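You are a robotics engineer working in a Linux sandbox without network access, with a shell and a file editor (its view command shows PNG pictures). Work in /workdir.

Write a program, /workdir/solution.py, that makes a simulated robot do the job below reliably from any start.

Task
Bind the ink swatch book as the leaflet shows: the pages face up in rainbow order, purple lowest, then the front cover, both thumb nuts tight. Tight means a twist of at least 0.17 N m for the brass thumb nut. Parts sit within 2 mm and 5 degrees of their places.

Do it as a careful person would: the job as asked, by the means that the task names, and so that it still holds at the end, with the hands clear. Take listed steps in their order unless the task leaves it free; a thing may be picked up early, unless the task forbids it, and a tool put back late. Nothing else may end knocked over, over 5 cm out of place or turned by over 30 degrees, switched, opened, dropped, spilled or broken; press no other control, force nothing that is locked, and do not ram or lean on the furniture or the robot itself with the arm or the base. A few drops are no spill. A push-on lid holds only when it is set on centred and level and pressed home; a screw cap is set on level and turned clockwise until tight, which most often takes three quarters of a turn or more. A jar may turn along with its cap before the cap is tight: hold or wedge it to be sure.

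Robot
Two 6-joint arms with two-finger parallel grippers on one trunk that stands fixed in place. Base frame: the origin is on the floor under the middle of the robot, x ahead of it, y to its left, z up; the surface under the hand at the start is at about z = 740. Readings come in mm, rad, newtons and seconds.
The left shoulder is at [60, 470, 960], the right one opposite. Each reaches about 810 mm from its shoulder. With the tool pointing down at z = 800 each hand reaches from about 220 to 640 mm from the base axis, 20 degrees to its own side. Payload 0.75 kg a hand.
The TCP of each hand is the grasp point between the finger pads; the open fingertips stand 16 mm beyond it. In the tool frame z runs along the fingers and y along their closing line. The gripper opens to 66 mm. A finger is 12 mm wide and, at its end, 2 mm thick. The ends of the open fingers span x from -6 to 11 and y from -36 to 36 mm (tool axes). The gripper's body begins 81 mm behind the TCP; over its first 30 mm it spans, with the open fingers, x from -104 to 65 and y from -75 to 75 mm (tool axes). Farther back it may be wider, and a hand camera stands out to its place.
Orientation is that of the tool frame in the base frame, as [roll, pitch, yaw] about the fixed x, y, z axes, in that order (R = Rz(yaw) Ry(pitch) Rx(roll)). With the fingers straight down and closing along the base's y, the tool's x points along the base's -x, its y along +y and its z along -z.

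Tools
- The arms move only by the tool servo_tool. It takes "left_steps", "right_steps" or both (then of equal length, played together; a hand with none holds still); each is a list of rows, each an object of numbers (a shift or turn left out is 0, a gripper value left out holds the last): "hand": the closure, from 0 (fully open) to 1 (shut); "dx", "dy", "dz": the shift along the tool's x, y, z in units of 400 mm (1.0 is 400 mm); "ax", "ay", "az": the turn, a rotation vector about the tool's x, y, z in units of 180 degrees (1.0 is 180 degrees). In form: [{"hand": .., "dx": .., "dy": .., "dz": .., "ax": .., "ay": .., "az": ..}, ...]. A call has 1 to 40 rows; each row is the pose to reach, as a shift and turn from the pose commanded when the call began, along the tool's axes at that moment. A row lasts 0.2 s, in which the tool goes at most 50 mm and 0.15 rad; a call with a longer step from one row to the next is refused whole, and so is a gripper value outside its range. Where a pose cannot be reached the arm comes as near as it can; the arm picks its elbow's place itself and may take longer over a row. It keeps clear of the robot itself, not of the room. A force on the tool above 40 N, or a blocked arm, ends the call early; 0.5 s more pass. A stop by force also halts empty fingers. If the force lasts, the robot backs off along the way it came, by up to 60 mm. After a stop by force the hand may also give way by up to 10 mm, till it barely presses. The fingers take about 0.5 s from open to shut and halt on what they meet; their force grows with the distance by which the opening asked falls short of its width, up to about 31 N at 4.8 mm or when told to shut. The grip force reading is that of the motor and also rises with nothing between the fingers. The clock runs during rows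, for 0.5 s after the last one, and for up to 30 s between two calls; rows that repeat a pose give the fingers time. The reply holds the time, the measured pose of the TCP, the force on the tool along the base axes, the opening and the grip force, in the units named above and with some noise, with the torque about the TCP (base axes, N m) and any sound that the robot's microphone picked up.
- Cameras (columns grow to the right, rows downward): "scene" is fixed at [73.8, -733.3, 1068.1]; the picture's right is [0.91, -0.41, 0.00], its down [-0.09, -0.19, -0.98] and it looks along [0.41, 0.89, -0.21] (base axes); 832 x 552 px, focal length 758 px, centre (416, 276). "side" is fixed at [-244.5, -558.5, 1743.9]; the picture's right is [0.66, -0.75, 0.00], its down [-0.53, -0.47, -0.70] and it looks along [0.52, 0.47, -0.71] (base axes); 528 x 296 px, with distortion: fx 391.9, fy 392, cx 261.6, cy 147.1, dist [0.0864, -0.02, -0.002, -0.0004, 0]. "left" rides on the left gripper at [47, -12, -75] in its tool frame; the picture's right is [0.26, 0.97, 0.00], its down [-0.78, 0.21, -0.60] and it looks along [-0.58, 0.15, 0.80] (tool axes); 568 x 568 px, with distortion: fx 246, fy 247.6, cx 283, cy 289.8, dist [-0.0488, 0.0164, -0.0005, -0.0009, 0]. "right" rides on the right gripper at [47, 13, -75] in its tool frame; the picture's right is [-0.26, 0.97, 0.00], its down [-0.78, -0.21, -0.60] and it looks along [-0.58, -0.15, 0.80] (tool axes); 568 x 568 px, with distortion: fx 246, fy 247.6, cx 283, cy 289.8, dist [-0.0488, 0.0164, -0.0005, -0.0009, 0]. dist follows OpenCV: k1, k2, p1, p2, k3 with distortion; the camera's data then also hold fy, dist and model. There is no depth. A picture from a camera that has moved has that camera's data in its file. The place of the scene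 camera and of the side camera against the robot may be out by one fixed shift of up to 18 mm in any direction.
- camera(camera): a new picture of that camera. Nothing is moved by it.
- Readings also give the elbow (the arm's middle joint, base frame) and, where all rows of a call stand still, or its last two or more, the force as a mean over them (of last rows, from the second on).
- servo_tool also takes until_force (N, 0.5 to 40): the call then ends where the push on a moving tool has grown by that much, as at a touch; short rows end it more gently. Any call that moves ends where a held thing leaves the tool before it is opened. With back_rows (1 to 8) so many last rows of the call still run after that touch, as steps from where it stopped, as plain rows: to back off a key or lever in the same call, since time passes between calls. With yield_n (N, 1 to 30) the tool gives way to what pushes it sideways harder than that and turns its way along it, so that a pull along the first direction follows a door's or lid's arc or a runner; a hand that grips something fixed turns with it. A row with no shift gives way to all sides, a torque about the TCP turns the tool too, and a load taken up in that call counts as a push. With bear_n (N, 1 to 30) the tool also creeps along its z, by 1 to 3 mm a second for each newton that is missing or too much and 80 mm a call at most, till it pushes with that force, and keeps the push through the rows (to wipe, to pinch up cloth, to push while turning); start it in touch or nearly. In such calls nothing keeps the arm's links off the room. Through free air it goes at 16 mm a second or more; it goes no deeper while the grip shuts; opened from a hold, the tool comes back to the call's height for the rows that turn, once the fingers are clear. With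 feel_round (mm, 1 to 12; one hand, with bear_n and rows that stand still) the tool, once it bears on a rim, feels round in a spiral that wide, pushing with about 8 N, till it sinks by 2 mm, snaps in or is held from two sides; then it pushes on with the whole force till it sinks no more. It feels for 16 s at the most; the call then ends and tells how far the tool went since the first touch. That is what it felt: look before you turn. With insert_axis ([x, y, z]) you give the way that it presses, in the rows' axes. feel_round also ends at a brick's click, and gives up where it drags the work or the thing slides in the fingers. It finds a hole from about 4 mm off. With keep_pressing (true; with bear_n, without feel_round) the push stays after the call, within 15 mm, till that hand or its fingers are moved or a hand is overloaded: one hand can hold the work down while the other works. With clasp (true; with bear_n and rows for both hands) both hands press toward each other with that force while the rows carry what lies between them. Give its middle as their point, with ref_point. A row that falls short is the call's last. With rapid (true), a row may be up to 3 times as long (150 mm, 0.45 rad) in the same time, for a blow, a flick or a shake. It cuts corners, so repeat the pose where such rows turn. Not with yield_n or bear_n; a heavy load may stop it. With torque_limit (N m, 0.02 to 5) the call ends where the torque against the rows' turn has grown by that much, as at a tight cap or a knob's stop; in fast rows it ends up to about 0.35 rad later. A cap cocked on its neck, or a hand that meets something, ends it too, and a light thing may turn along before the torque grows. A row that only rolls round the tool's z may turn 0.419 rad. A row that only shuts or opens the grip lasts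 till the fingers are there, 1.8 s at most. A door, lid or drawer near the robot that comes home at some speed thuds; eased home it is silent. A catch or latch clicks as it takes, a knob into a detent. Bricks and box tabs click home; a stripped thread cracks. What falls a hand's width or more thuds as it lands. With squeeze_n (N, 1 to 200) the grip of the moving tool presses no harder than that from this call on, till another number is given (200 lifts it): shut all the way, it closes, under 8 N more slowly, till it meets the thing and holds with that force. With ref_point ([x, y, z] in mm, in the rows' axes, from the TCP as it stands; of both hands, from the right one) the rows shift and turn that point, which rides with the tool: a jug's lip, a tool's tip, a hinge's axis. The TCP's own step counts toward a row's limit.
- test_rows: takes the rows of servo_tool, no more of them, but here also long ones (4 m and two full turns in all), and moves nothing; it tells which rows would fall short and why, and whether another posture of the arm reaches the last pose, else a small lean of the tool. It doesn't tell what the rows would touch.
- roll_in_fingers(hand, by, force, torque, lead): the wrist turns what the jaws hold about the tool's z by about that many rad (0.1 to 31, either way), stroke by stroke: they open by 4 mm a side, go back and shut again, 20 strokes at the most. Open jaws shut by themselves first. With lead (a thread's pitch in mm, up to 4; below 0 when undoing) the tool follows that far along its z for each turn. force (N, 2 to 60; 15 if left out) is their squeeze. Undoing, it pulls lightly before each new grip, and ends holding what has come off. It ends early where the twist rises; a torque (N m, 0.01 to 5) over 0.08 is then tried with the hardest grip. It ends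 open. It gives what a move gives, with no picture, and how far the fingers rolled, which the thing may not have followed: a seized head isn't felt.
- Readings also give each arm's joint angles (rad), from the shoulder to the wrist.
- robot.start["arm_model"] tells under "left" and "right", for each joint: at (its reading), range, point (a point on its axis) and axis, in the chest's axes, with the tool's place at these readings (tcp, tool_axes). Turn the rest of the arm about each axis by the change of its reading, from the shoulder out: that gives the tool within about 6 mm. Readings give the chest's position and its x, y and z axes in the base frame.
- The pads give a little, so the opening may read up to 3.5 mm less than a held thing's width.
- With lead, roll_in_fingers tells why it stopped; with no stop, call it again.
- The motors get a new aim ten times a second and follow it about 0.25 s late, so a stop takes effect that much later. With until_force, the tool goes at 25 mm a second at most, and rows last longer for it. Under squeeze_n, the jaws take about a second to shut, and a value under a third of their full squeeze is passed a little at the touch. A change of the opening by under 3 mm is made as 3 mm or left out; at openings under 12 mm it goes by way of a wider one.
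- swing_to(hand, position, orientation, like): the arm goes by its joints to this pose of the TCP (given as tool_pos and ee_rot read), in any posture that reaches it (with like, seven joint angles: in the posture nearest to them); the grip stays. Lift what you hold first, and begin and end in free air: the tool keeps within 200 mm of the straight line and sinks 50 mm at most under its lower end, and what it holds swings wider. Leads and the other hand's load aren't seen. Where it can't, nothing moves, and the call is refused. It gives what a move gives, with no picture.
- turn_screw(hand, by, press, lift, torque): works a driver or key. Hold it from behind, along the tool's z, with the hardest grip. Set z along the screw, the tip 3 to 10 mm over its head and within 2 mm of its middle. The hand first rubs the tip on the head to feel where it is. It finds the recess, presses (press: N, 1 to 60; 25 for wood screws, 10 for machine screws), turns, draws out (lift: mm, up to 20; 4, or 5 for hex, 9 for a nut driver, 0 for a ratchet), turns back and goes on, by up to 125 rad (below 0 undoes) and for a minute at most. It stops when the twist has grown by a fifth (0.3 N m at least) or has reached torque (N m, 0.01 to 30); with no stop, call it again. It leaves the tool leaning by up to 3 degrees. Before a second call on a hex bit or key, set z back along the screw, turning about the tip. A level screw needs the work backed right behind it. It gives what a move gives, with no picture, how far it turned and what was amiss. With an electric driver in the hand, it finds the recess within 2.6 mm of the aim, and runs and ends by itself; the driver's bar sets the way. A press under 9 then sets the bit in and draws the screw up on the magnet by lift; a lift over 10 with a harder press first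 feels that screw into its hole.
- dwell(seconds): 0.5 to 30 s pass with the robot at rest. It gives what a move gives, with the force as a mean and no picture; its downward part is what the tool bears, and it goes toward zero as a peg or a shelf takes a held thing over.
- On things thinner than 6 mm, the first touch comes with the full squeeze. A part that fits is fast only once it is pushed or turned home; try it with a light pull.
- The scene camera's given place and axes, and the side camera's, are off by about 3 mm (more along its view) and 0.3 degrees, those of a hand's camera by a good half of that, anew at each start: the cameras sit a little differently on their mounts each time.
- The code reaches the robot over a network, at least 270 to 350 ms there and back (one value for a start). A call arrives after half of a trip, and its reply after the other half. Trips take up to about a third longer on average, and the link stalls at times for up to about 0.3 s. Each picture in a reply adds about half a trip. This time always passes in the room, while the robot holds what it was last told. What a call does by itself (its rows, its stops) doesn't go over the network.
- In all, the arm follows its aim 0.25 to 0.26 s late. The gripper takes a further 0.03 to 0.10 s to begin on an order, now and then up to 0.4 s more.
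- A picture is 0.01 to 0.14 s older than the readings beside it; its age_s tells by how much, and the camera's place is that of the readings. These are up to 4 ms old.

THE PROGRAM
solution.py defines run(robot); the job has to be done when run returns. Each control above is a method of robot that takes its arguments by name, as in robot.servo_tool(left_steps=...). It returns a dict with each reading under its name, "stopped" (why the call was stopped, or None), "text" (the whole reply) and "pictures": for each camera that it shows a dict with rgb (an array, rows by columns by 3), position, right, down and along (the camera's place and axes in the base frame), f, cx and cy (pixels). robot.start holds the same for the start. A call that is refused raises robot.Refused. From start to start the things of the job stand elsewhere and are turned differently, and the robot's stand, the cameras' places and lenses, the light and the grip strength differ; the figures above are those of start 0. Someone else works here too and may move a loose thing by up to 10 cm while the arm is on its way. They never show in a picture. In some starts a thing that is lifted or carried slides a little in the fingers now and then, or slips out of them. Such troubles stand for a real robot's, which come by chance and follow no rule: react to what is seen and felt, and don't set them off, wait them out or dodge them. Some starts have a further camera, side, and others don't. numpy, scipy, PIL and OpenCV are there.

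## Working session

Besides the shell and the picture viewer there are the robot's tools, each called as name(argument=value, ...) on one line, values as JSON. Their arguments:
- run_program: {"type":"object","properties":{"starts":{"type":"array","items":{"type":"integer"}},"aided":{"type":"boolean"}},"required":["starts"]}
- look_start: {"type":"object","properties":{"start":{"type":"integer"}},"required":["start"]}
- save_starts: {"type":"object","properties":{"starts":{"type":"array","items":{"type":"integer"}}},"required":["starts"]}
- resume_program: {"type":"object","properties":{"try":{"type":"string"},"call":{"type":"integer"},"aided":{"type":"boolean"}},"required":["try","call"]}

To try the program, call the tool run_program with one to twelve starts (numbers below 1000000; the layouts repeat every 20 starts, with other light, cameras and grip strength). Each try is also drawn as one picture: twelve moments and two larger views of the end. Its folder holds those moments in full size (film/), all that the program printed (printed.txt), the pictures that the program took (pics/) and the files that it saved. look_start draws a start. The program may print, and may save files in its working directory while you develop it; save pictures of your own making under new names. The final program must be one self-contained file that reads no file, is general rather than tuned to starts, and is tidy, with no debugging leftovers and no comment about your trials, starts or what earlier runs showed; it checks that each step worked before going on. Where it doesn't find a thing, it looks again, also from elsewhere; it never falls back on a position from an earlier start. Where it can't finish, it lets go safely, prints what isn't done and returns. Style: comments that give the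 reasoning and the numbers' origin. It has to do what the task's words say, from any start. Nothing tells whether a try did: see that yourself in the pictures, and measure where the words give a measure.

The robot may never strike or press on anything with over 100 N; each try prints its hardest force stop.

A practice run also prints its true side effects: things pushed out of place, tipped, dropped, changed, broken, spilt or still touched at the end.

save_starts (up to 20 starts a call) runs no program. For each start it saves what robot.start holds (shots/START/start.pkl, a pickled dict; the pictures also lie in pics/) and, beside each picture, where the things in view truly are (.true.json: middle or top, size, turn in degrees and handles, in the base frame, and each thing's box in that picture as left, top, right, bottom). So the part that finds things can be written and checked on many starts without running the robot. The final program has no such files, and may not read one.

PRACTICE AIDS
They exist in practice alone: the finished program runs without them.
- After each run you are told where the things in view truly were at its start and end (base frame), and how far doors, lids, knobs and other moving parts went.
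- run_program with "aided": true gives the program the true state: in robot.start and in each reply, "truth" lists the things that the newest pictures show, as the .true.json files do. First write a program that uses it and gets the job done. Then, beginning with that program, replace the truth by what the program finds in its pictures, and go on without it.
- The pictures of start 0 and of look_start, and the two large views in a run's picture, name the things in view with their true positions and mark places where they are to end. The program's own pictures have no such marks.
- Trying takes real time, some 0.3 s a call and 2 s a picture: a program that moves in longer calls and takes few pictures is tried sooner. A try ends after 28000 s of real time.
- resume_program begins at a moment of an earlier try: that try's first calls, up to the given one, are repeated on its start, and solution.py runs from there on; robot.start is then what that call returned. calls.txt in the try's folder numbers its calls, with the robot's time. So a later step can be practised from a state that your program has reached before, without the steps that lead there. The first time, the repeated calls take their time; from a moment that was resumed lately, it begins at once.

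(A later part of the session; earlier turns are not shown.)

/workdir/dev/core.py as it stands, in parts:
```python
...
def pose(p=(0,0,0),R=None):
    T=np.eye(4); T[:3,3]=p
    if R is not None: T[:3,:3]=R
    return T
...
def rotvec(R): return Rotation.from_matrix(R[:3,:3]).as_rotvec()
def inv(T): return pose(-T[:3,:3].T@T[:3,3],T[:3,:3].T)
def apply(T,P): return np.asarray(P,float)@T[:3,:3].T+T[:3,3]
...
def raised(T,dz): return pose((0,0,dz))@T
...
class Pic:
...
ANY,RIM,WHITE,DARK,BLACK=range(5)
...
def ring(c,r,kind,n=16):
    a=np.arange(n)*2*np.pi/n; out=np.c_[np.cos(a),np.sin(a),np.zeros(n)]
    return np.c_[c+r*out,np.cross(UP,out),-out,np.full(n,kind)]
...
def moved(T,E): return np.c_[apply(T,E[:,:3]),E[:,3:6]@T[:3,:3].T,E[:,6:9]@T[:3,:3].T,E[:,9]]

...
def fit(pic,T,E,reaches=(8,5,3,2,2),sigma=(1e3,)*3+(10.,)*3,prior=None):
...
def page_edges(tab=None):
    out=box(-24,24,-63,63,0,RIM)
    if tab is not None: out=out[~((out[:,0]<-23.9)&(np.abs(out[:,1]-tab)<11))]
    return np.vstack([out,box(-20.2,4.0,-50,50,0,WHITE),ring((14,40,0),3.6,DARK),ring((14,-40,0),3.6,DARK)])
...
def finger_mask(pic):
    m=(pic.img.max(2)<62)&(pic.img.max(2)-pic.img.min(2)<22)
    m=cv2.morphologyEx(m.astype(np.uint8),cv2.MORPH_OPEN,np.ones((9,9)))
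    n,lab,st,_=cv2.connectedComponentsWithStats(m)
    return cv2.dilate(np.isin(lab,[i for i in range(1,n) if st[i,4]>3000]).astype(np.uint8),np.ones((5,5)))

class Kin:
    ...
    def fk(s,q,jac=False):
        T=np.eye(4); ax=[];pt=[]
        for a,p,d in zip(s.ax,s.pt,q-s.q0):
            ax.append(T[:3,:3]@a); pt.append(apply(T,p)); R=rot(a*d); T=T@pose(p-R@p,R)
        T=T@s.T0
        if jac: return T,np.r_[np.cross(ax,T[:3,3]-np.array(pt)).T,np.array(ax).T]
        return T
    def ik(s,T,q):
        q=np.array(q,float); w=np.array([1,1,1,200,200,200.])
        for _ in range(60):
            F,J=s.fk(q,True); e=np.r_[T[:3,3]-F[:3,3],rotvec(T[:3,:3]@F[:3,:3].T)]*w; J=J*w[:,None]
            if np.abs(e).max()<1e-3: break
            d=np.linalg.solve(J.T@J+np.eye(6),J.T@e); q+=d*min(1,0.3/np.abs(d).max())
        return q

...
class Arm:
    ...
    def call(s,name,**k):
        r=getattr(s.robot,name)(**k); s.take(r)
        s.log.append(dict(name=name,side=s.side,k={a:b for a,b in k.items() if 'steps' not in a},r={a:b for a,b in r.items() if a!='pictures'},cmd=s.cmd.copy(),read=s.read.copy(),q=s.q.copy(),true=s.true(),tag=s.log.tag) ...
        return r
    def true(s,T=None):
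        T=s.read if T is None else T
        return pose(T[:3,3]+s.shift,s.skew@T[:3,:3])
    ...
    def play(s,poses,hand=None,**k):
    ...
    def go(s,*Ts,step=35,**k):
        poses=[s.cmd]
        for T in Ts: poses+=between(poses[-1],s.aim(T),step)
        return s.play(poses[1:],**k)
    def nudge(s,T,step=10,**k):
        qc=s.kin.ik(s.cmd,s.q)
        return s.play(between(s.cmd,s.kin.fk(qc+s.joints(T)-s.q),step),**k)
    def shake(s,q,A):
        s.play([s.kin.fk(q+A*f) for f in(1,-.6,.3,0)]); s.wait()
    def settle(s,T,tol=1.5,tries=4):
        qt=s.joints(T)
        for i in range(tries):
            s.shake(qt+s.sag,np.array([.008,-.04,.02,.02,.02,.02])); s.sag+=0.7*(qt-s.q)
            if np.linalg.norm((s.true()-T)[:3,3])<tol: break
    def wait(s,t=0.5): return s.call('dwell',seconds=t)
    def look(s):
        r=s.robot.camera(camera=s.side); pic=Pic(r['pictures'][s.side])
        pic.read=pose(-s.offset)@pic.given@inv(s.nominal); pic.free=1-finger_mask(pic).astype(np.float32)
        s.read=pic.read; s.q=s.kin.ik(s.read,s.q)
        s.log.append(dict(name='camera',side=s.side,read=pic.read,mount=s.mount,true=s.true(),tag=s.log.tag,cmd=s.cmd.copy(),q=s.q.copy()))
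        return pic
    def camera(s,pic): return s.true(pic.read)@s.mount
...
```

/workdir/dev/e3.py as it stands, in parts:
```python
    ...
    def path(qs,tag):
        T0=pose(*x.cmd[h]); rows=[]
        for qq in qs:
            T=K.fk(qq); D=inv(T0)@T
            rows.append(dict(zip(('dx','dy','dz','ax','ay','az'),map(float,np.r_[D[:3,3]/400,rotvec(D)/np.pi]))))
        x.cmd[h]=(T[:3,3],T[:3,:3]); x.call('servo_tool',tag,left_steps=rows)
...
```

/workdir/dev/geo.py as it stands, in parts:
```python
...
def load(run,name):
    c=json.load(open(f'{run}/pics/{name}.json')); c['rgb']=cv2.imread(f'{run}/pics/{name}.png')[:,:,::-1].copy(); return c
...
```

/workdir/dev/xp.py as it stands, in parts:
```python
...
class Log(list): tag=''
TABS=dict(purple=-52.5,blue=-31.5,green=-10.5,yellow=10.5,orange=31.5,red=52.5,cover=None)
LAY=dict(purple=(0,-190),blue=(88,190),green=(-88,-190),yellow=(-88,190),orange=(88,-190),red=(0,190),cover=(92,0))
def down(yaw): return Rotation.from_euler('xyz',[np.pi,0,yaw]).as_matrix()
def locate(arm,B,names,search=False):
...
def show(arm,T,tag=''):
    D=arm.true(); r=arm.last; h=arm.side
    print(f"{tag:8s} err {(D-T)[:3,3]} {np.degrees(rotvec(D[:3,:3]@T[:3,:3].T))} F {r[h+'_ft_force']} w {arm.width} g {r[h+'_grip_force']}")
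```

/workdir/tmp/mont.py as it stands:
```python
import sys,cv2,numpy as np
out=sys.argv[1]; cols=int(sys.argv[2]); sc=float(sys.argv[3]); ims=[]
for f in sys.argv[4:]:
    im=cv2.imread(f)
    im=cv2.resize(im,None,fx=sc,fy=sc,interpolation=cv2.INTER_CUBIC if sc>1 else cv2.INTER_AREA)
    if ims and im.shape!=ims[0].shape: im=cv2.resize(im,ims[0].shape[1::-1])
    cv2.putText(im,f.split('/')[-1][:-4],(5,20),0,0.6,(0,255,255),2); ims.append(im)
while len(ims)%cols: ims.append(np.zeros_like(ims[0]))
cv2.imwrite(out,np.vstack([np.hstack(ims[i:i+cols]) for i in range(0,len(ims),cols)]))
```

View /workdir/runs/005_start1/film.png

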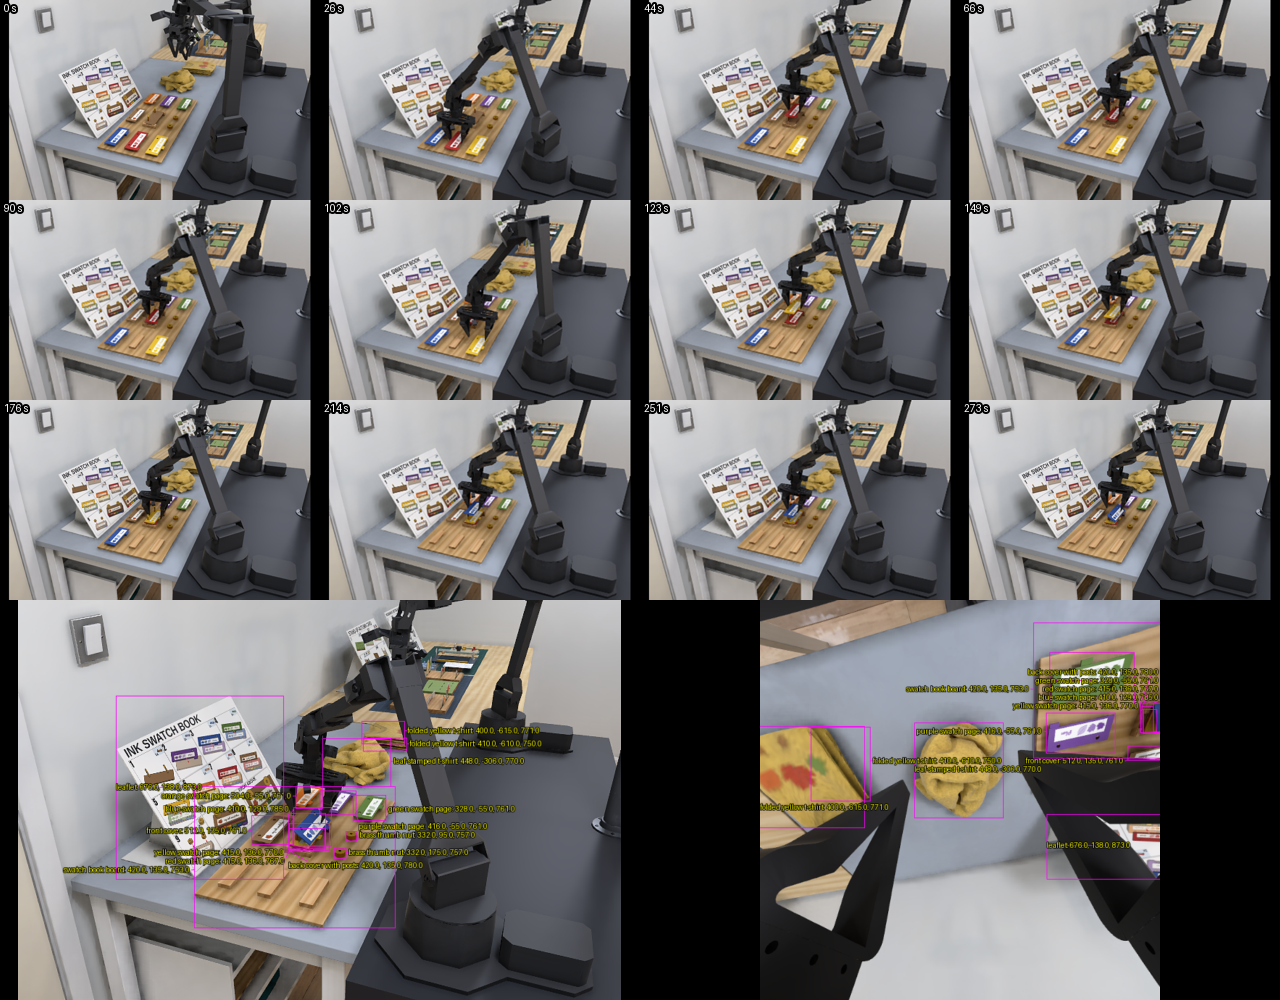

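```bash
cd /workdir; P=runs/005_start1/pics; python3 tmp/mont.py tmp/a.png 3 1 $P/021_left.png $P/042_left.png $P/057_left.png $P/099_left.png $P/139_left.png $P/223_left.png; cat > tmp/an5.py <<'E'
import sys; sys.path.insert(0,'dev')
exec(open('dev/core.py').read()); exec(open('dev/xp.py').read())
from geo import load
import glob
log=pickle.load(open('runs/005_start1/log.pkl','rb')); cams=[l for l in log if l['name']=='camera']
fs=sorted(glob.glob('runs/005_start1/pics/*_left.png'))[1:]; B=pose((420,135,763)); G=pose((0,0,10),down(np.pi/2))
for l,f in zip(cams,fs):
    if 'thread' not in l['tag']: continue
    name=l['tag'].split()[0]; p=Pic(load('runs/005_start1',f.split('/')[-1][:-4])); p.free=1-finger_mask(p).astype(np.float32)
    E=np.vstack([moved(pose((*LAY[n],0)),page_edges(TABS[n])) for n in('purple','green','orange','cover')])
    T,i=fit(p,inv(l['true']@l['mount'])@B,E,(5,3,2,2)); C=B@inv(T)
    H,j=fit(p,inv(l['mount'])@inv(G)@pose((4*(name=='yellow'),0,-2)),page_edges(TABS[name]),(12,8,5,3,2,2))
    P=C@H; Q=l['true']@l['mount']@H
    print(f[-12:-9],name,i['inl'].sum(),j['inl'].sum(),'vis',(apply(P,[(14,40,-3),(14,-40,-3)])-[(434,175,799),(434,95,799)]).ravel(),'read',(apply(Q,[(14,40,-3),(14,-40,-3)])-[(434,175,799),(434,95,799)]).ravel())
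E
python3 tmp/an5.py
```

```text
030 red 170 220 vis [ 6.74 -0.2  19.28  6.28 -0.2  19.67] read [ 1.49  0.98 21.    1.38  0.98 20.58]
035 red 569 232 vis [ 0.12  1.08  4.8  -0.23  1.08  4.81] read [-0.04  0.92  5.06 -0.21  0.92  5.04]
042 red 562 232 vis [-0.02  0.87  1.32  0.03  0.87  1.53] read [0.19 0.81 1.55 0.27 0.81 1.78]
046 red 573 234 vis [0.61 0.28 0.4  0.68 0.29 0.86] read [ 0.75  0.43 -0.05  0.82  0.43  0.39]
050 red 570 230 vis [ 0.97  0.04 -1.58  0.97  0.04 -0.97] read [ 0.88  0.08 -1.81  0.93  0.08 -1.21]
053 red 568 232 vis [ 1.   -0.   -4.47  0.95 -0.   -3.87] read [ 0.97  0.28 -4.78  1.01  0.28 -4.24]
057 red 559 224 vis [ 0.21  0.09 -8.41  0.07  0.09 -7.99] read [ 0.25  0.25 -8.65  0.22  0.25 -8.29]
060 red 553 224 vis [  0.17   0.33 -11.07   0.     0.33 -10.65] read [ -0.03   0.42 -10.98  -0.     0.42 -10.65]
064 red 552 234 vis [ -0.06   0.38 -14.15  -0.16   0.38 -13.81] read [ -0.01   0.43 -14.25   0.06   0.43 -13.99]
067 red 550 239 vis [  0.09   0.18 -16.84  -0.04   0.18 -16.41] read [  0.01   0.5  -16.92   0.12   0.5  -16.61]
071 red 538 241 vis [  0.29   0.   -19.96   0.08   0.01 -19.41] read [  0.17   0.35 -19.81   0.25   0.35 -19.43]
074 red 536 234 vis [  0.2   -0.03 -23.48  -0.03  -0.03 -22.95] read [  0.21   0.18 -23.3    0.33   0.18 -22.93]
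078 red 534 228 vis [  0.16  -0.09 -25.91  -0.12  -0.09 -25.4 ] read [  0.31   0.19 -26.02   0.38   0.19 -25.68]
081 red 520 233 vis [  0.31  -0.43 -28.23   0.02  -0.42 -27.65] read [  0.53  -0.12 -28.27   0.6   -0.12 -27.85]
085 red 526 225 vis [  0.36  -0.63 -28.5    0.13  -0.62 -27.79] read [  0.63  -0.41 -28.57   0.76  -0.41 -28.01]
088 red 524 228 vis [  0.35  -0.75 -28.68   0.16  -0.75 -27.84] read [  0.85  -0.27 -29.02   1.02  -0.26 -28.35]
092 red 518 231 vis [  0.33  -0.79 -28.78   0.22  -0.79 -27.91] read [  0.94  -0.4  -29.09   1.18  -0.4  -28.39]
095 red 610 236 vis [  0.36  -0.87 -33.44   0.08  -0.87 -33.33] read [  0.66  -0.71 -33.28   0.9   -0.71 -33.42]
099 red 691 51 vis [-4.5   2.53  7.89 -5.32  2.65 12.12] read [-5.09  2.17  7.71 -6.03  2.29 11.97]
127 yellow 260 244 vis [ 0.73  0.88 17.94  1.4   0.88 17.35] read [ 1.5   2.35 17.09  1.64  2.36 16.54]
132 yellow 609 242 vis [2.47 0.66 5.21 1.98 0.66 5.61] read [2.68 0.28 5.85 2.28 0.29 6.27]
139 yellow 607 241 vis [1.37 0.41 3.23 1.19 0.41 3.62] read [1.26 0.42 3.42 1.11 0.42 3.83]
143 yellow 629 242 vis [1.28 0.34 1.78 1.11 0.34 2.  ] read [1.47 0.28 1.44 1.28 0.28 1.72]
146 yellow 609 243 vis [ 1.56 -0.05 -0.73  1.4  -0.05 -0.37] read [ 1.7  -0.2  -1.15  1.52 -0.19 -0.76]
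150 yellow 604 240 vis [ 1.42 -0.04 -3.5   1.24 -0.04 -3.24] read [ 1.62 -0.09 -3.63  1.51 -0.08 -3.4 ]
153 yellow 600 231 vis [ 1.68 -0.4  -6.82  1.46 -0.4  -6.51] read [ 1.96 -0.52 -6.83  1.85 -0.52 -6.57]
156 yellow 594 234 vis [ 1.72 -0.64 -9.62  1.5  -0.64 -9.24] read [ 1.96 -0.57 -9.59  1.89 -0.57 -9.28]
160 yellow 594 233 vis [  1.47  -0.42 -12.82   1.23  -0.42 -12.55] read [  1.7   -0.44 -13.04   1.67  -0.44 -12.87]
163 yellow 591 237 vis [  1.25  -0.29 -15.78   1.02  -0.29 -15.66] read [  1.33  -0.25 -15.83   1.31  -0.25 -15.78]
166 yellow 586 238 vis [  1.38  -0.51 -18.45   1.16  -0.51 -18.29] read [  1.62  -0.26 -18.51   1.67  -0.26 -18.48]
170 yellow 582 236 vis [  1.47  -0.72 -22.19   1.23  -0.72 -22.01] read [  1.39  -0.68 -22.07   1.51  -0.68 -22.07]
173 yellow 570 232 vis [  1.29  -1.05 -24.58   1.12  -1.05 -24.38] read [  1.68  -0.96 -24.47   1.84  -0.96 -24.38]
176 yellow 566 228 vis [  1.21  -1.19 -27.1    0.98  -1.19 -26.76] read [  1.68  -1.12 -27.09   1.79  -1.12 -26.88]
179 yellow 554 229 vis [  1.15  -1.28 -30.4    0.88  -1.28 -30.18] read [  1.68  -1.12 -30.39   1.79  -1.12 -30.31]
183 yellow 630 229 vis [  1.16  -1.26 -30.33   0.88  -1.25 -30.35] read [  1.62  -1.03 -30.27   1.73  -1.03 -30.46]
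186 yellow 683 73 vis [-1.27  0.61 10.62 -1.28  0.62 11.15] read [-1.45  0.39 10.23 -1.6   0.39 10.86]
212 blue 224 209 vis [ 5.57  2.33 25.85  5.88  2.34 24.33] read [ 3.47  0.47 20.1   3.21  0.47 20.  ]
217 blue 568 229 vis [2.52 1.92 3.49 2.33 1.92 3.  ] read [2.01 1.34 4.1  2.01 1.35 3.54]
223 blue 568 226 vis [2.   0.61 3.37 1.93 0.61 3.21] read [2.05 0.69 3.28 1.9  0.69 3.22]
227 blue 565 224 vis [ 2.76 -0.    2.    2.73 -0.    1.96] read [2.8  0.09 1.82 2.79 0.09 1.76]
230 blue 562 220 vis [ 3.66 -0.59 -0.62  3.53 -0.58 -0.27] read [ 3.82 -0.56 -0.6   3.76 -0.56 -0.31]
233 blue 574 230 vis [ 4.04 -0.73 -0.7   3.89 -0.73 -0.45] read [ 4.2  -0.72 -0.64  4.14 -0.72 -0.49]
236 blue 561 220 vis [ 4.71 -1.58 -0.49  4.78 -1.58 -0.49] read [ 5.22 -1.57 -0.83  5.32 -1.57 -0.86]
240 blue 561 223 vis [ 5.31 -2.1  -0.51  5.38 -2.1  -0.51] read [ 5.88 -1.8  -0.79  5.97 -1.8  -0.83]
243 blue 564 228 vis [ 5.98 -2.82 -0.36  6.1  -2.82 -0.41] read [ 6.67 -2.37 -0.54  6.8  -2.37 -0.6 ]
246 blue 569 231 vis [ 6.73 -3.24 -0.43  6.76 -3.24 -0.44] read [ 7.55 -2.95 -0.54  7.63 -2.95 -0.62]
249 blue 567 225 vis [ 7.28 -3.78 -0.35  7.35 -3.78 -0.39] read [ 8.11 -3.67 -0.33  8.21 -3.67 -0.46]
253 blue 569 231 vis [ 7.9  -4.4  -0.28  7.96 -4.4  -0.37] read [ 8.89 -4.11 -0.53  8.99 -4.11 -0.7 ]
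256 blue 564 223 vis [ 8.46 -5.03 -0.11  8.56 -5.02 -0.23] read [ 9.57 -4.4  -0.44  9.68 -4.4  -0.62]
259 blue 571 225 vis [ 9.26 -5.73  0.02  9.43 -5.73 -0.12] read [10.4  -5.33 -0.37 10.6  -5.33 -0.59]
262 blue 571 231 vis [10.46 -7.1  -0.01 10.61 -7.1  -0.06] read [11.46 -6.68 -0.2  11.68 -6.68 -0.38]
265 blue 570 220 vis [11.59 -8.5   0.09 11.74 -8.5   0.07] read [12.98 -8.11 -0.14 13.17 -8.1  -0.29]
269 blue 570 224 vis [12.47 -9.96  0.36 12.66 -9.96  0.29] read [14.16 -9.24 -0.16 14.35 -9.24 -0.35]
272 blue 620 26 vis [ 11.7   -9.26 -24.05   7.5   -9.14 -22.66] read [ 12.64  -8.7  -24.12   8.73  -8.59 -22.88]
275 blue 678 70 vis [-2.09  5.36 16.28 -3.43  5.37 16.53] read [-2.26  5.05 16.08 -3.63  5.06 16.35]
```

View /workdir/tmp/a.png

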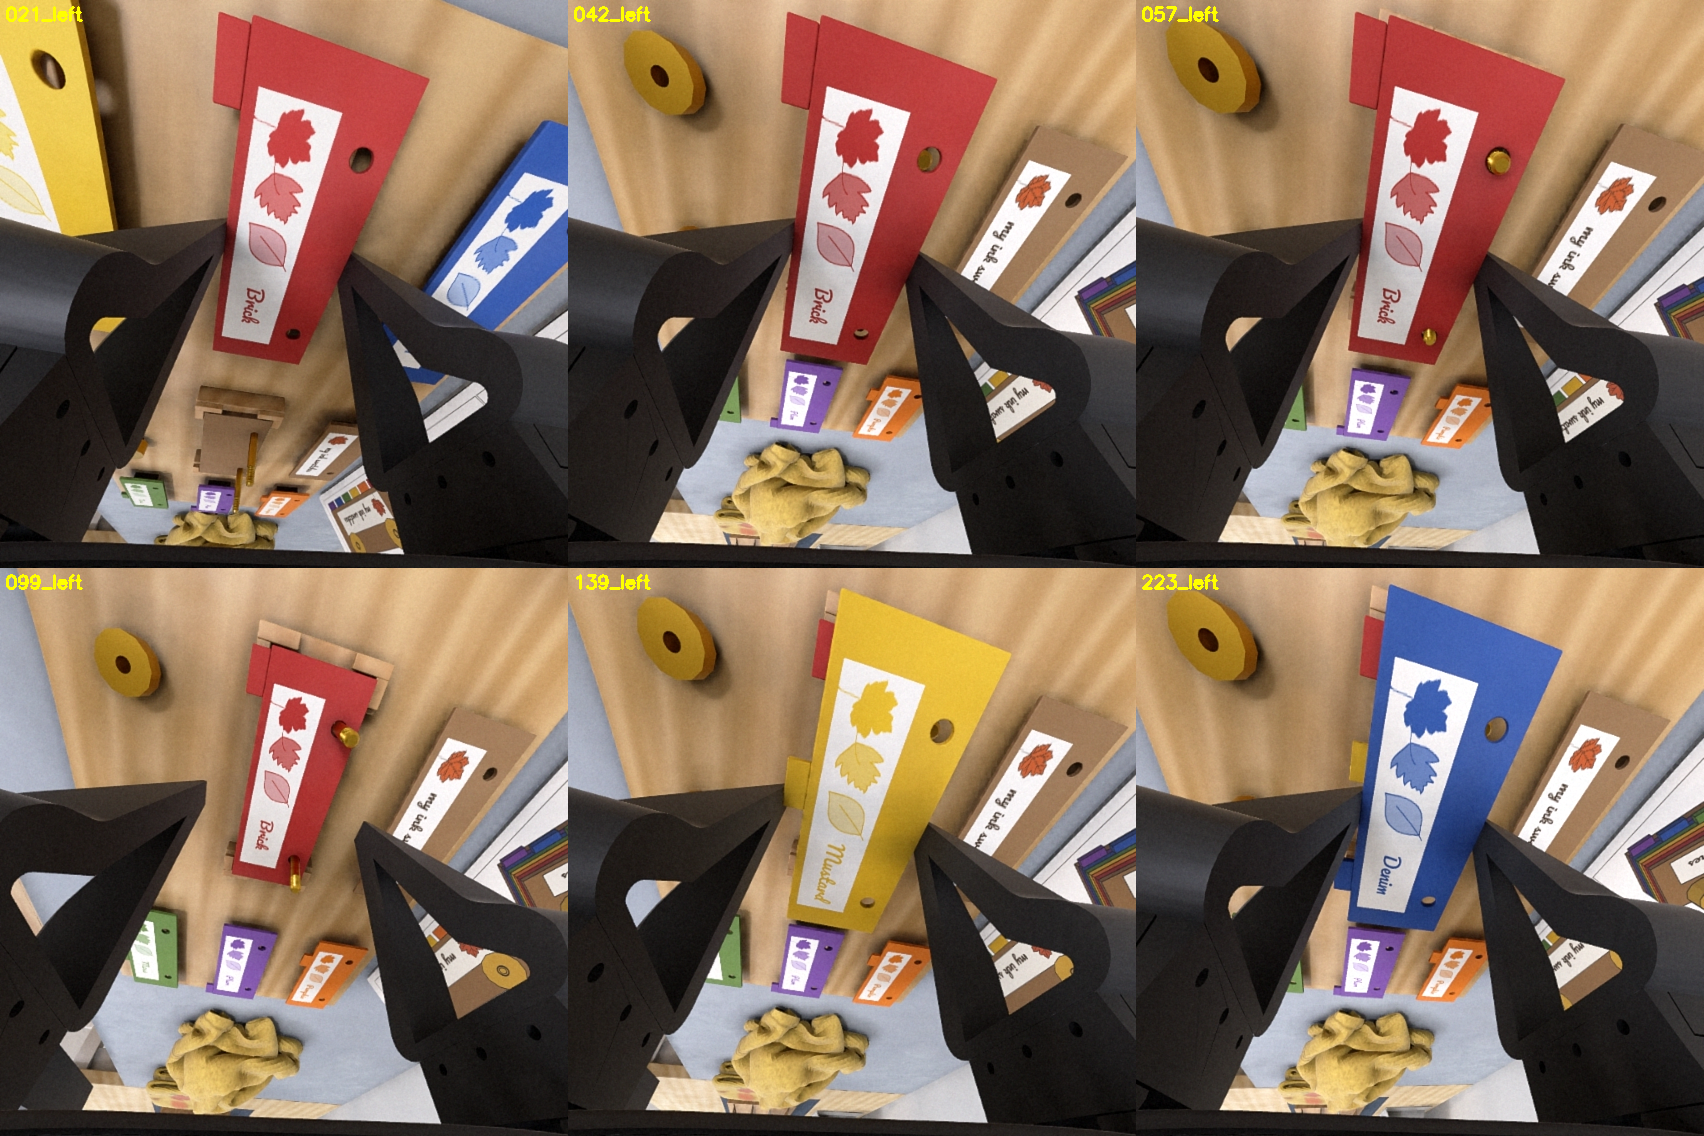

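```bash
cd /workdir; cat > dev/e5.py <<'E'
def nut_edges(): return np.vstack([ring((0,0,0),12.25,ANY,36),ring((0,0,0),2.9,DARK,12)])
def trim(arm,H,goal,pts,tol=0.35,tries=12):
    qc=arm.kin.ik(arm.cmd,arm.q)
    def err(q): return (apply(arm.true(arm.kin.fk(q))@H,pts)-apply(goal,pts))[:,:2].ravel()
    for k in range(tries):
        e=err(arm.q); print('  trim',e)
        if np.abs(e).max()<tol and k: return
        J=np.stack([(err(arm.q+d)-e)/1e-3 for d in np.eye(6)[3:]*1e-3],1)
        qc[3:]-=(0.7 if k else 1)*np.linalg.lstsq(J,e,rcond=1e-3)[0]
        arm.shake(qc,np.array([0,0,0,1,1,0])*0.02)
def run(robot):
    log=Log(); L=Arm(robot,'left',log); R=Arm(robot,'right',log); B=pose((420,135,763)); names=list(LAY)
    S=(1e3,)*3+(.01,.01,.001)
    try:
        R.go(pose((330,-300,1020),down(np.pi)))
        G=pose((0,0,7),down(np.pi/2))
        L.go(pose((420,200,900),down(np.pi/2))); locate(L,B,names,True); locate(L,B,names,True)
        for n,(y,off) in enumerate(((175,0),(95,1.0))):
            log.tag=f'nut{n} pick'; P=pose((332,y,764)); T=P@G
            L.go(raised(T,80),raised(T,35)); L.settle(raised(T,35),tries=2); p=locate(L,B,names); p=locate(L,B,names)
            C,i=fit(p,inv(L.camera(p))@P,nut_edges(),(10,6,3,2,2),S); print('nut',(L.camera(p)@C)[:3,3],i['inl'].sum())
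            L.go(raised(T,8),step=10); L.nudge(T); L.wait(); show(L,T,'down'); L.look()
            L.play([L.cmd]*3,hand=1,squeeze_n=15); show(L,T,'shut'); L.look()
            L.go(raised(T,90),step=20); L.wait(); p=L.look(); show(L,T,'up')
            C,i=fit(p,inv(L.mount)@inv(G),nut_edges(),(12,8,5,3,2,2),S); H=L.mount@C; D=G@H; print('held',D[:3,3],np.degrees(rotvec(D)),i['inl'].sum(),i['seen'].sum())
            log.tag=f'nut{n} set'; goal=pose((434+off,y,813))
            L.go(raised(goal,25)@inv(H)); L.settle(raised(goal,20)@inv(H),tries=2); locate(L,B,names);robot.camera(camera='scene')
            L.go(raised(goal,10)@inv(H),step=10); L.nudge(raised(goal,3)@inv(H)); show(L,goal@inv(H))
            locate(L,B,names); lag=L.kin.ik(L.cmd,L.q)-L.q; trim(L,H,goal,[(0,0,-14)]); locate(L,B,names); show(L,goal@inv(H),'ready')
            qc=L.kin.ik(L.cmd,L.q); print('lag',lag*1e3,(qc-L.q)*1e3); qc[3:5]=(L.q+lag)[3:5]; L.play([L.kin.fk(qc)]); show(L,goal@inv(H),'lag')
            for k in range(10):
                L.play([raised(L.cmd,-2)]); r=L.wait(); p=L.look(); show(L,goal@inv(H),'dz')
                if r['left_ft_force'][2]>5: break
            robot.camera(camera='scene')
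            for k in range(4 if n==0 else 2):
                r=L.call('roll_in_fingers',hand='left',by=6.28,force=15,torque=0.25,lead=1.0); print(r['text'][:330].split('time_s')[0]); show(L,goal@inv(H),'rolled')
                L.cmd=L.read.copy(); p=locate(L,B,names); robot.camera(camera='scene')
                N=L.true()@H; C,i=fit(p,inv(L.camera(p))@pose((434,y,N[2,3])),nut_edges(),(10,6,3,2,2),S); print('nut',(L.camera(p)@C)[:3,3],i['inl'].sum())
            L.play([L.cmd]*2,hand=0); L.go(raised(goal,50)@inv(H),step=15); L.wait(); L.look()
    finally: pickle.dump(list(log),open('log.pkl','wb'))
E
cat dev/core.py dev/xp.py dev/e5.py > solution.py
```

```text
(no output)
```

run_program(starts=[1])

```text
start 1: the program ran to its end; ended at 197 s after 161 calls; force stops 0; side effects: none; picture: runs/006_start1/film.png
truly, at the start (base frame, mm): purple swatch page middle [416.0, -55.0, 761.0], turned -90.0 degrees; blue swatch page middle [504.0, 325.0, 761.0], turned -90.0 degrees; green swatch page middle [328.0, -55.0, 761.0], turned -90.0 degrees; yellow swatch page middle [328.0, 325.0, 761.0], turned -90.0 degrees; orange swatch page middle [504.0, -55.0, 761.0], turned -90.0 degrees; red swatch page middle [416.0, 325.0, 761.0], turned -90.0 degrees; front cover middle [512.0, 135.0, 761.0], turned -90.0 degrees; brass thumb nut middle [332.0, 175.0, 757.0], turned -90.0 degrees; brass thumb nut middle [332.0, 95.0, 757.0], turned -90.0 degrees; back cover with posts middle [420.0, 135.0, 780.0], turned -90.0 degrees; leaf-stamped t-shirt middle [448.0, -306.0, 770.0], its own corners (two of the hem, then the upper outer ends) [[467.0, -258.0, 742.0], [462.0, -323.0, 741.0], [465.0, -390.0, 741.0], [409.0, -244.0, 741.0]],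 the middle of its top edge [437.0, -359.0, 767.0], 21% lying open; swatch book board middle [420.0, 135.0, 753.0], turned -90.0 degrees; leaflet middle [676.0, 138.0, 873.0], turned -92.0 degrees
truly, at the end (base frame, mm): purple swatch page middle [416.0, -55.0, 761.0], turned -90.0 degrees; blue swatch page middle [504.0, 325.0, 761.0], turned -90.0 degrees; green swatch page middle [328.0, -55.0, 761.0], turned -90.0 degrees; yellow swatch page middle [328.0, 325.0, 761.0], turned -90.0 degrees; orange swatch page middle [504.0, -55.0, 761.0], turned -90.0 degrees; red swatch page middle [416.0, 325.0, 761.0], turned -90.0 degrees; front cover middle [512.0, 135.0, 761.0], turned -90.0 degrees; brass thumb nut middle [331.0, 183.0, 757.0], turned -94.0 degrees; brass thumb nut middle [331.0, 102.0, 757.0], turned -88.0 degrees; back cover with posts middle [420.0, 136.0, 780.0], turned -90.0 degrees; swatch book board middle [420.0, 135.0, 753.0], turned -90.0 degrees; leaflet middle [676.0, 138.0, 873.0], turned -92.0 degrees; leaf-stamped t-shirt middle [448.0, -306.0, 770.0], its own corners (two of the hem, then the upper outer ends) [[467.0, -258.0, 742.0], [462.0, -323.0, 741.0], [465.0, -390.0, 741.0], [409.0, -244.0, 741.0]], the middle of its top edge [437.0, -359.0, 767.0], 21% lying open; folded yellow t-shirt middle [400.0, -615.0, 771.0], turned -89.0 degrees; folded yellow t-shirt middle [410.0, -610.0, 750.0], turned -91.0 degrees
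47 -3.98]
nut [429.33 184.39 830.5 ] 3

rolled   err [-0.11 -1.12 -6.53] [0.56 0.27 0.03] F [-0.4, -0.1, -0.1] w 0.0 g 18.8
loc 84 134 [-0.25 14.33 -3.43] [ 1.56 -4.37 -3.74]
nut [430.33 182.4  826.01] 4

rolled   err [-0.33 -1.06 -6.12] [0.6  0.49 0.28] F [0.5, 0.2, 0.9] w 0.0 g 18.9
loc 85 136 [-0.08 14.18 -3.72] [ 1.54 -4.39 -3.84]
nut [437.05 169.54 793.17] 3

rolled   err [-0.25 -1.11 -6.4 ] [0.57 0.47 0.17] F [0.5, -0.4, 0.1] w 0.0 g 18.8
loc 77 130 [-0.05 14.37 -3.94] [ 1.49 -4.48 -4.  ]
nut [436.2  177.22 817.15] 2
loc 295 561 [-0.33 13.69 -3.56] [ 1.74 -4.25 -3.29]
loc 294 562 [-0.42 13.5  -3.57] [ 1.77 -4.23 -3.27]
nut [336.48  88.96 750.54] 6
down     err [ 0.88 -0.7  -0.27] [-0.25 -0.24  0.04] F [0.8, -0.5, 1.3] w 66.0 g 0.0
STOP stopped in row 1 (left hand): the held thing left the tool; the commanded pose is now the measured one
shut     err [ 0.38 -1.   -1.57] [-0.24 -0.29 -0.14] F [0.4, -0.4, 2.2] w 0.0 g 12.4
up       err [-2.44  3.76 75.69] [ 1.15  0.74 -0.12] F [0.6, -0.7, -2.5] w 0.0 g 12.2
held [-2.5  13.53 32.92] [-0. -0.  0.] 4 14
loc 139 318 [-0.76  7.79 -1.35] [ 2.62 -3.92 -2.25]
         err [0.24 0.82 2.77] [-0.31  0.25 -0.17] F [1.2, -1.3, 0.3] w 0.0 g 11.8
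loc 114 277 [ 2.25  4.08 -2.44] [ 4.03 -1.04 -1.6 ]
  trim [ 3.34 -2.08]
  trim [ 0.66 -0.5 ]
  trim [-0.67  0.19]
  trim [-0.37  0.36]
  trim [ 0.71 -0.1 ]
  trim [-0.06  0.26]
loc 113 268 [ 2.37  4.87 -1.89] [ 4.07 -0.93 -1.31]
ready    err [-0.51  1.96  1.25] [1.96 4.24 1.28] F [-2.3, 3.0, 0.6] w 0.0 g 12.2
lag [-1.64 10.85 -8.45 -3.17 -3.76  5.26] [-0.72  8.73 -7.38 -1.97 -5.21  2.28]
lag      err [-0.42  1.3   0.83] [1.87 4.26 1.29] F [-0.3, -0.1, 0.7] w 0.0 g 12.4
dz       err [-0.43  2.08  0.94] [1.97 4.26 1.3 ] F [1.1, -0.6, 0.2] w 0.0 g 12.3
dz       err [-0.11  2.07  0.42] [1.88 4.19 1.31] F [-1.2, -0.1, 0.7] w 0.0 g 12.2
dz       err [ 0.5   1.39 -0.75] [1.65 3.92 1.35] F [1.1, -1.2, 0.7] w 0.0 g 12.3
dz       err [ 0.81  1.1  -1.38] [1.58 3.84 1.34] F [0.9, 0.3, 1.2] w 0.0 g 12.0
dz       err [ 0.76  1.27 -2.36] [1.56 3.81 1.35] F [-0.7, -1.1, 1.3] w 0.0 g 12.4
dz       err [ 0.83  1.41 -3.49] [1.59 3.83 1.34] F [-1.4, 2.2, 5.5] w 0.0 g 12.2

rolled   err [ 0.78  0.6  -3.67] [1.58 3.85 1.33] F [-1.3, 2.4, 2.5] w 0.0 g 12.0
loc 120 265 [ 1.22  4.51 -1.61] [ 4.08 -1.4  -1.39]
nut [434.    95.   810.38] 0

rolled   err [ 0.22  0.44 -3.39] [1.59 3.39 1.23] F [-1.3, 1.0, 3.1] w 0.0 g 12.6
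loc 115 266 [ 1.21  4.49 -1.67] [ 4.07 -1.41 -1.38]
nut [437.99  90.23 793.17] 4
```

```bash
cd /workdir; sed -i 's/        L.go(pose((420,200,900),down(np.pi\/2))); locate(L,B,names,True); locate(L,B,names,True)/        L.shift=np.array([-.3,-5,-3]); L.skew=rot(np.radians([2.7,-3.5,-3.1])); L.go(pose((400,170,840),down(np.pi\/2))); locate(L,B,names,True)/' dev/e5.py; sed -i "s/print(r\['text'\]\[:330\].split('time_s')\[0\])/print([l for l in r['text'].split(chr(10)) if not l.startswith(('left_','right_','chest','time_s'))])/" dev/e5.py; grep -n "L.shift\|r\['text" dev/e5.py; cat dev/core.py dev/xp.py dev/e5.py > solution.py; python3 -c "
import pickle
for l in pickle.load(open('runs/006_start1/log.pkl','rb')):
    if l['name']=='roll_in_fingers': print(l['r']['text'],l['r'].keys()); break"
```

```text
17:        L.shift=np.array([-.3,-5,-3]); L.skew=rot(np.radians([2.7,-3.5,-3.1])); L.go(pose((400,170,840),down(np.pi/2))); locate(L,B,names,True)
36:                r=L.call('roll_in_fingers',hand='left',by=6.28,force=15,torque=0.25,lead=1.0); print([l for l in r['text'].split(chr(10)) if not l.startswith(('left_','right_','chest','time_s'))]); show(L,goal@inv(H),'rolled')
time_s: 85.5
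left_tool_pos: [438.1, 147.1, 784.6]
left_ee_rot: [-3.06, 0.016, 1.641]
left_ft_force: [2.3, -1.2, 1.7]
left_mean force: [0.96, -0.37, 5.32]
left_moment: [-0.07, -0.06, -0.01]
left_gripper_width: 0.0
left_grip_force: 18.8
left_joint angles: [0.679, 0.757, 0.0, 1.351, 0.077, 1.086, -0.86]
left_elbow: [254.0, 313.2, 1136.9]
right_tool_pos: [328.4, -300.8, 1020.0]
right_ee_rot: [3.131, -0.003, 3.14]
right_ft_force: [-0.4, -0.1, 0.3]
right_mean force: [0.23, 0.09, -0.07]
right_moment: [0.01, 0.0, -0.02]
right_gripper_width: 66.0
right_grip_force: 0.0
right_joint angles: [0.555, -0.129, 0.0, 1.852, 0.01, 1.417, 0.555]
right_elbow: [77.2, -458.8, 1265.1]
chest position: [0.0, -0.1, 959.9]
chest axes: [[1.0, 0.0, 0.0], [0.0, 1.0, 0.0], [0.0, 0.0, 1.0]]
fingers rolled: 0.0
strokes: 0
stopped: the jaws are shut, and hold nothing dict_keys(['stopped', 'text', 'time_s', 'left_tool_pos', 'left_ee_rot', 'left_ft_force', 'left_mean force', 'left_moment', 'left_gripper_width', 'left_grip_force', 'left_joint angles', 'left_elbow', 'right_tool_pos', 'right_ee_rot', 'right_ft_force', 'right_mean force', 'right_moment', 'right_gripper_width', 'right_grip_force', 'right_joint angles', 'right_elbow', 'chest position', 'chest axes', 'fingers rolled', 'strokes'])
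```

run_program(starts=[1])

```text
start 1: the program ran to its end; ended at 247 s after 123 calls; force stops 0; side effects: none; picture: runs/007_start1/film.png
truly, at the start (base frame, mm): purple swatch page middle [416.0, -55.0, 761.0], turned -90.0 degrees; blue swatch page middle [504.0, 325.0, 761.0], turned -90.0 degrees; green swatch page middle [328.0, -55.0, 761.0], turned -90.0 degrees; yellow swatch page middle [328.0, 325.0, 761.0], turned -90.0 degrees; orange swatch page middle [504.0, -55.0, 761.0], turned -90.0 degrees; red swatch page middle [416.0, 325.0, 761.0], turned -90.0 degrees; front cover middle [512.0, 135.0, 761.0], turned -90.0 degrees; brass thumb nut middle [332.0, 175.0, 757.0], turned -90.0 degrees; brass thumb nut middle [332.0, 95.0, 757.0], turned -90.0 degrees; back cover with posts middle [420.0, 135.0, 780.0], turned -90.0 degrees; leaf-stamped t-shirt middle [448.0, -306.0, 770.0], its own corners (two of the hem, then the upper outer ends) [[467.0, -258.0, 742.0], [462.0, -323.0, 741.0], [465.0, -390.0, 741.0], [409.0, -244.0, 741.0]], the middle of its top edge [437.0, -359.0, 767.0], 21% lying open; swatch book board middle [420.0, 135.0, 753.0], turned -90.0 degrees; leaflet middle [676.0, 138.0, 873.0], turned -92.0 degrees
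truly, at the end (base frame, mm): purple swatch page middle [416.0, -55.0, 761.0], turned -90.0 degrees; blue swatch page middle [504.0, 325.0, 761.0], turned -90.0 degrees; green swatch page middle [328.0, -55.0, 761.0], turned -90.0 degrees; yellow swatch page middle [328.0, 325.0, 761.0], turned -90.0 degrees; orange swatch page middle [504.0, -55.0, 761.0], turned -90.0 degrees; red swatch page middle [416.0, 325.0, 761.0], turned -90.0 degrees; front cover middle [512.0, 135.0, 761.0], turned -90.0 degrees; brass thumb nut middle [435.0, 175.0, 798.0], turned -160.0 degrees; brass thumb nut middle [427.0, 88.0, 778.0], turned -170.0 degrees; back cover with posts middle [420.0, 135.0, 780.0], turned -90.0 degrees; swatch book board middle [420.0, 135.0, 753.0], turned -90.0 degrees; leaflet middle [676.0, 138.0, 873.0], turned -92.0 degrees; leaf-stamped t-shirt middle [448.0, -306.0, 770.0], its own corners (two of the hem, then the upper outer ends) [[467.0, -258.0, 742.0], [462.0, -323.0, 741.0], [465.0, -390.0, 741.0], [409.0, -244.0, 741.0]], the middle of its top edge [437.0, -359.0, 767.0], 21% lying open; folded yellow t-shirt middle [400.0, -615.0, 771.0], turned -89.0 degrees; folded yellow t-shirt middle [410.0, -610.0, 750.0], turned -91.0 degrees
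.67 -0.2   0.12] F [-0.3, 0.2, 9.1] w 24.4 g 13.2
['fingers rolled: 6.283', 'strokes: 4']
rolled   err [ 0.89 -1.63 -2.09] [0.19 0.56 1.44] F [0.9, -1.5, 0.1] w 38.0 g 0.0
loc 523 537 [ 0.25 -4.34 -2.69] [ 2.99 -3.68 -3.17]
nut [434.74 175.17 805.9 ] 42
['fingers rolled: 6.283', 'strokes: 4']
rolled   err [ 2.27 -0.28 -0.62] [0.69 0.67 2.99] F [-0.7, 0.3, 0.0] w 37.6 g 0.0
loc 526 547 [ 0.38 -4.51 -2.8 ] [ 3.01 -3.71 -3.13]
nut [434.81 175.09 804.95] 42
['fingers rolled: 2.112', 'strokes: 3', 'stopped: the grip shut on nothing']
rolled   err [ 5.2  -0.45  1.57] [ 0.75  0.39 42.46] F [1.3, -0.8, -0.4] w 0.0 g 25.3
loc 346 381 [ 0.63 -4.02 -3.  ] [ 3.05 -3.75 -3.16]
nut [434.29 174.79 803.38] 18
['fingers rolled: 0.0', 'strokes: 0', 'stopped: the jaws are shut, and hold nothing']
rolled   err [ 5.25 -0.06  0.97] [ 0.77  0.34 42.43] F [-1.0, 0.7, 0.3] w 0.0 g 25.7
loc 342 393 [ 0.56 -4.05 -2.9 ] [ 3.07 -3.72 -3.15]
nut [434.23 174.8  803.63] 21
loc 534 538 [-0.54 -6.12 -3.34] [ 1.76 -4.12 -3.48]
loc 534 539 [-0.5  -6.12 -3.39] [ 1.75 -4.12 -3.49]
nut [332.    94.69 763.78] 41
down     err [-0.5   0.68 -0.99] [ 0.31  0.17 -0.14] F [-2.7, 2.2, 0.3] w 66.0 g 0.1
shut     err [ 1.3  -0.32 -1.19] [-0.1   0.05  0.06] F [-1.5, -0.5, 4.7] w 24.0 g 15.6
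up       err [-2.24  4.82 73.58] [1.66 1.18 0.15] F [0.4, 0.2, -3.2] w 24.0 g 15.8
held [-0.3   1.94  4.38] [-0.07 -0.    0.  ] 19 41
loc 449 549 [ 0.01 -5.27 -3.06] [ 2.84 -4.28 -2.32]
         err [-0.19 -0.13  3.43] [-0.01 -0.12  0.  ] F [0.4, -0.2, 0.9] w 24.0 g 16.0
loc 414 491 [-0.37 -5.12 -3.23] [ 2.74 -4.26 -2.51]
  trim [-0.22  0.68]
  trim [ 0.12 -0.08]
loc 410 498 [-0.31 -5.08 -3.48] [ 2.75 -4.31 -2.54]
ready    err [0.17 0.63 3.01] [-0.33 -0.12 -0.11] F [-1.6, 0.7, 5.9] w 24.0 g 15.7
lag [-1.85 12.84 -1.39  3.06  1.28  1.23] [-0.25 13.17 -1.6   1.2   0.07 -0.72]
lag      err [ 0.38 -0.04  2.81] [-0.39 -0.04 -0.08] F [1.5, -1.1, 7.8] w 24.0 g 15.6
dz       err [0.56 0.28 2.72] [-0.53 -0.31 -0.11] F [1.5, -1.9, 9.9] w 24.0 g 16.1
['fingers rolled: 1.745', 'strokes: 2', 'stopped: the grip shut on nothing']
rolled   err [1.68 1.06 3.11] [-0.27  0.27 80.38] F [-0.6, 0.0, 0.5] w 0.0 g 8.0
loc 329 405 [ 0.14 -4.98 -3.53] [ 2.93 -4.2  -2.57]
nut [430.26  93.29 828.49] 5
['fingers rolled: 0.0', 'strokes: 0', 'stopped: the jaws are shut, and hold nothing']
rolled   err [2.13 1.36 2.76] [ 0.13  0.21 80.37] F [-0.4, 0.0, -0.1] w 0.0 g 7.9
loc 320 365 [ 0.09 -5.19 -3.68] [ 2.98 -4.32 -2.52]
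nut [417.92  89.74 855.84] 6
```

```bash
cd /workdir; head -28 runs/007_start1/printed.txt | cut -c1-150; ls runs/007_start1/pics | grep png | tr '\n' ' '; cat runs/007_start1/calls.txt | cut -c1-120 | grep -n "roll\|camera" | head -60
```

```text
left mount [ 0.54 -0.4  -1.17] 0.8225806451612904
right mount [-0.27 -1.54  1.66] 0.8064516129032258
loc 725 736 [ 0.51 -4.42 -2.54] [ 2.8  -3.79 -3.18]
loc 609 616 [-0.18 -5.14 -2.79] [ 1.99 -3.63 -3.95]
loc 601 617 [-0.18 -5.11 -2.77] [ 2.   -3.62 -3.97]
nut [331.93 174.52 763.97] 44
down     err [ 2.52 -0.41  0.23] [-0.04 -0.51  0.28] F [-0.6, 1.0, 1.4] w 66.0 g 0.2
shut     err [ 2.42 -1.51 -0.57] [-0.15 -0.73  0.16] F [1.1, 0.1, 4.8] w 24.4 g 12.4
up       err [-2.82  3.7  77.52] [1.47 0.99 0.21] F [0.1, 0.0, -1.7] w 24.4 g 13.5
held [ 0.22  0.96 -0.33] [ 0.03 -0.06 -0.  ] 30 42
loc 455 480 [ 0.51 -4.39 -2.59] [ 3.08 -3.78 -2.99]
         err [-0.07 -0.53  4.19] [-0.21 -0.22 -0.  ] F [-0.6, -0.6, 2.1] w 24.4 g 13.0
loc 423 458 [ 0.21 -4.42 -2.66] [ 3.01 -3.63 -3.16]
  trim [-0.49  0.89]
  trim [-1.04  0.78]
  trim [-0.25  0.1 ]
loc 418 445 [ 0.08 -4.29 -2.57] [ 3.01 -3.61 -3.18]
ready    err [-0.12  0.7   0.22] [-0.3   0.17 -0.01] F [-0.4, 0.6, 0.9] w 24.4 g 12.8
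lag [-1.31  9.65  2.81 -1.1  -0.02  3.99] [-0.4   4.98  4.23 -1.24 -4.68  1.4 ]
lag      err [-0.01  0.37 -0.19] [-0.39  0.23 -0.03] F [0.7, 0.4, 0.5] w 24.4 g 12.8
dz       err [ 0.14  0.93 -1.01] [-0.36  0.08  0.02] F [0.4, 0.5, 0.6] w 24.4 g 13.5
dz       err [ 0.01  0.74 -1.63] [-0.44  0.05  0.05] F [0.0, 0.1, 1.0] w 24.4 g 12.6
dz       err [ 0.35  0.48 -3.58] [-0.5  -0.04  0.08] F [0.7, 0.1, 0.8] w 24.4 g 13.0
dz       err [-0.07  0.51 -5.6 ] [-0.48 -0.    0.11] F [-0.5, -0.1, 0.8] w 24.4 g 11.8
dz       err [ 0.5   0.29 -6.59] [-0.59 -0.09  0.16] F [0.4, 0.3, 4.3] w 24.4 g 12.9
dz       err [ 0.93  0.08 -6.8 ] [-0.67 -0.2   0.12] F [-0.3, 0.2, 9.1] w 24.4 g 13.2
['fingers rolled: 6.283', 'strokes: 4']
rolled   err [ 0.89 -1.63 -2.09] [0.19 0.56 1.44] F [0.9, -1.5, 0.1] w 38.0 g 0.0
000_left.png 000_right.png 000_scene.png 000_side.png 005_left.png 011_left.png 013_left.png 018_left.png 021_left.png 024_left.png 030_left.png 031_scene.png 035_left.png 043_left.png 047_left.png 051_left.png 054_left.png 058_left.png 061_left.png 065_left.png 066_scene.png 070_left.png 071_scene.png 075_left.png 076_scene.png 080_left.png 081_scene.png 084_left.png 085_scene.png 089_left.png 095_left.png 097_left.png 102_left.png 104_left.png 107_left.png 113_left.png 114_scene.png 118_left.png 122_left.png 127_left.png 128_scene.png 132_left.png 133_scene.png 136_left.png 137_scene.png 141_left.png 4:4 7.2 s camera
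9:9 13.7 s camera
11:11 15.7 s camera
15:15 20.3 s camera
17:17 24.3 s camera
20:20 28.0 s camera
25:25 34.3 s camera
26:26 34.9 s camera
30:30 39.0 s camera
36:36 47.0 s camera
40:40 50.9 s camera
43:43 53.9 s camera
46:46 56.8 s camera
49:49 59.7 s camera
52:52 62.6 s camera
55:55 65.6 s camera
56:56 66.1 s camera
57:57 94.5 s roll_in_fingers
59:59 96.2 s camera
60:60 96.7 s camera
61:61 126.3 s roll_in_fingers
63:63 128.0 s camera
64:64 128.6 s camera
65:65 154.9 s roll_in_fingers
67:67 156.6 s camera
68:68 157.1 s camera
69:69 159.6 s roll_in_fingers
71:71 161.3 s camera
72:72 161.9 s camera
76:76 167.6 s camera
81:81 174.5 s camera
83:83 176.4 s camera
87:87 181.0 s camera
89:89 185.3 s camera
92:92 189.0 s camera
97:97 195.4 s camera
98:98 196.0 s camera
102:102 200.5 s camera
106:106 205.4 s camera
110:110 209.4 s camera
111:111 209.9 s camera
112:112 232.6 s roll_in_fingers
114:114 234.3 s camera
115:115 234.9 s camera
116:116 237.4 s roll_in_fingers
118:118 239.1 s camera
119:119 239.7 s camera
123:123 246.5 s camera
```

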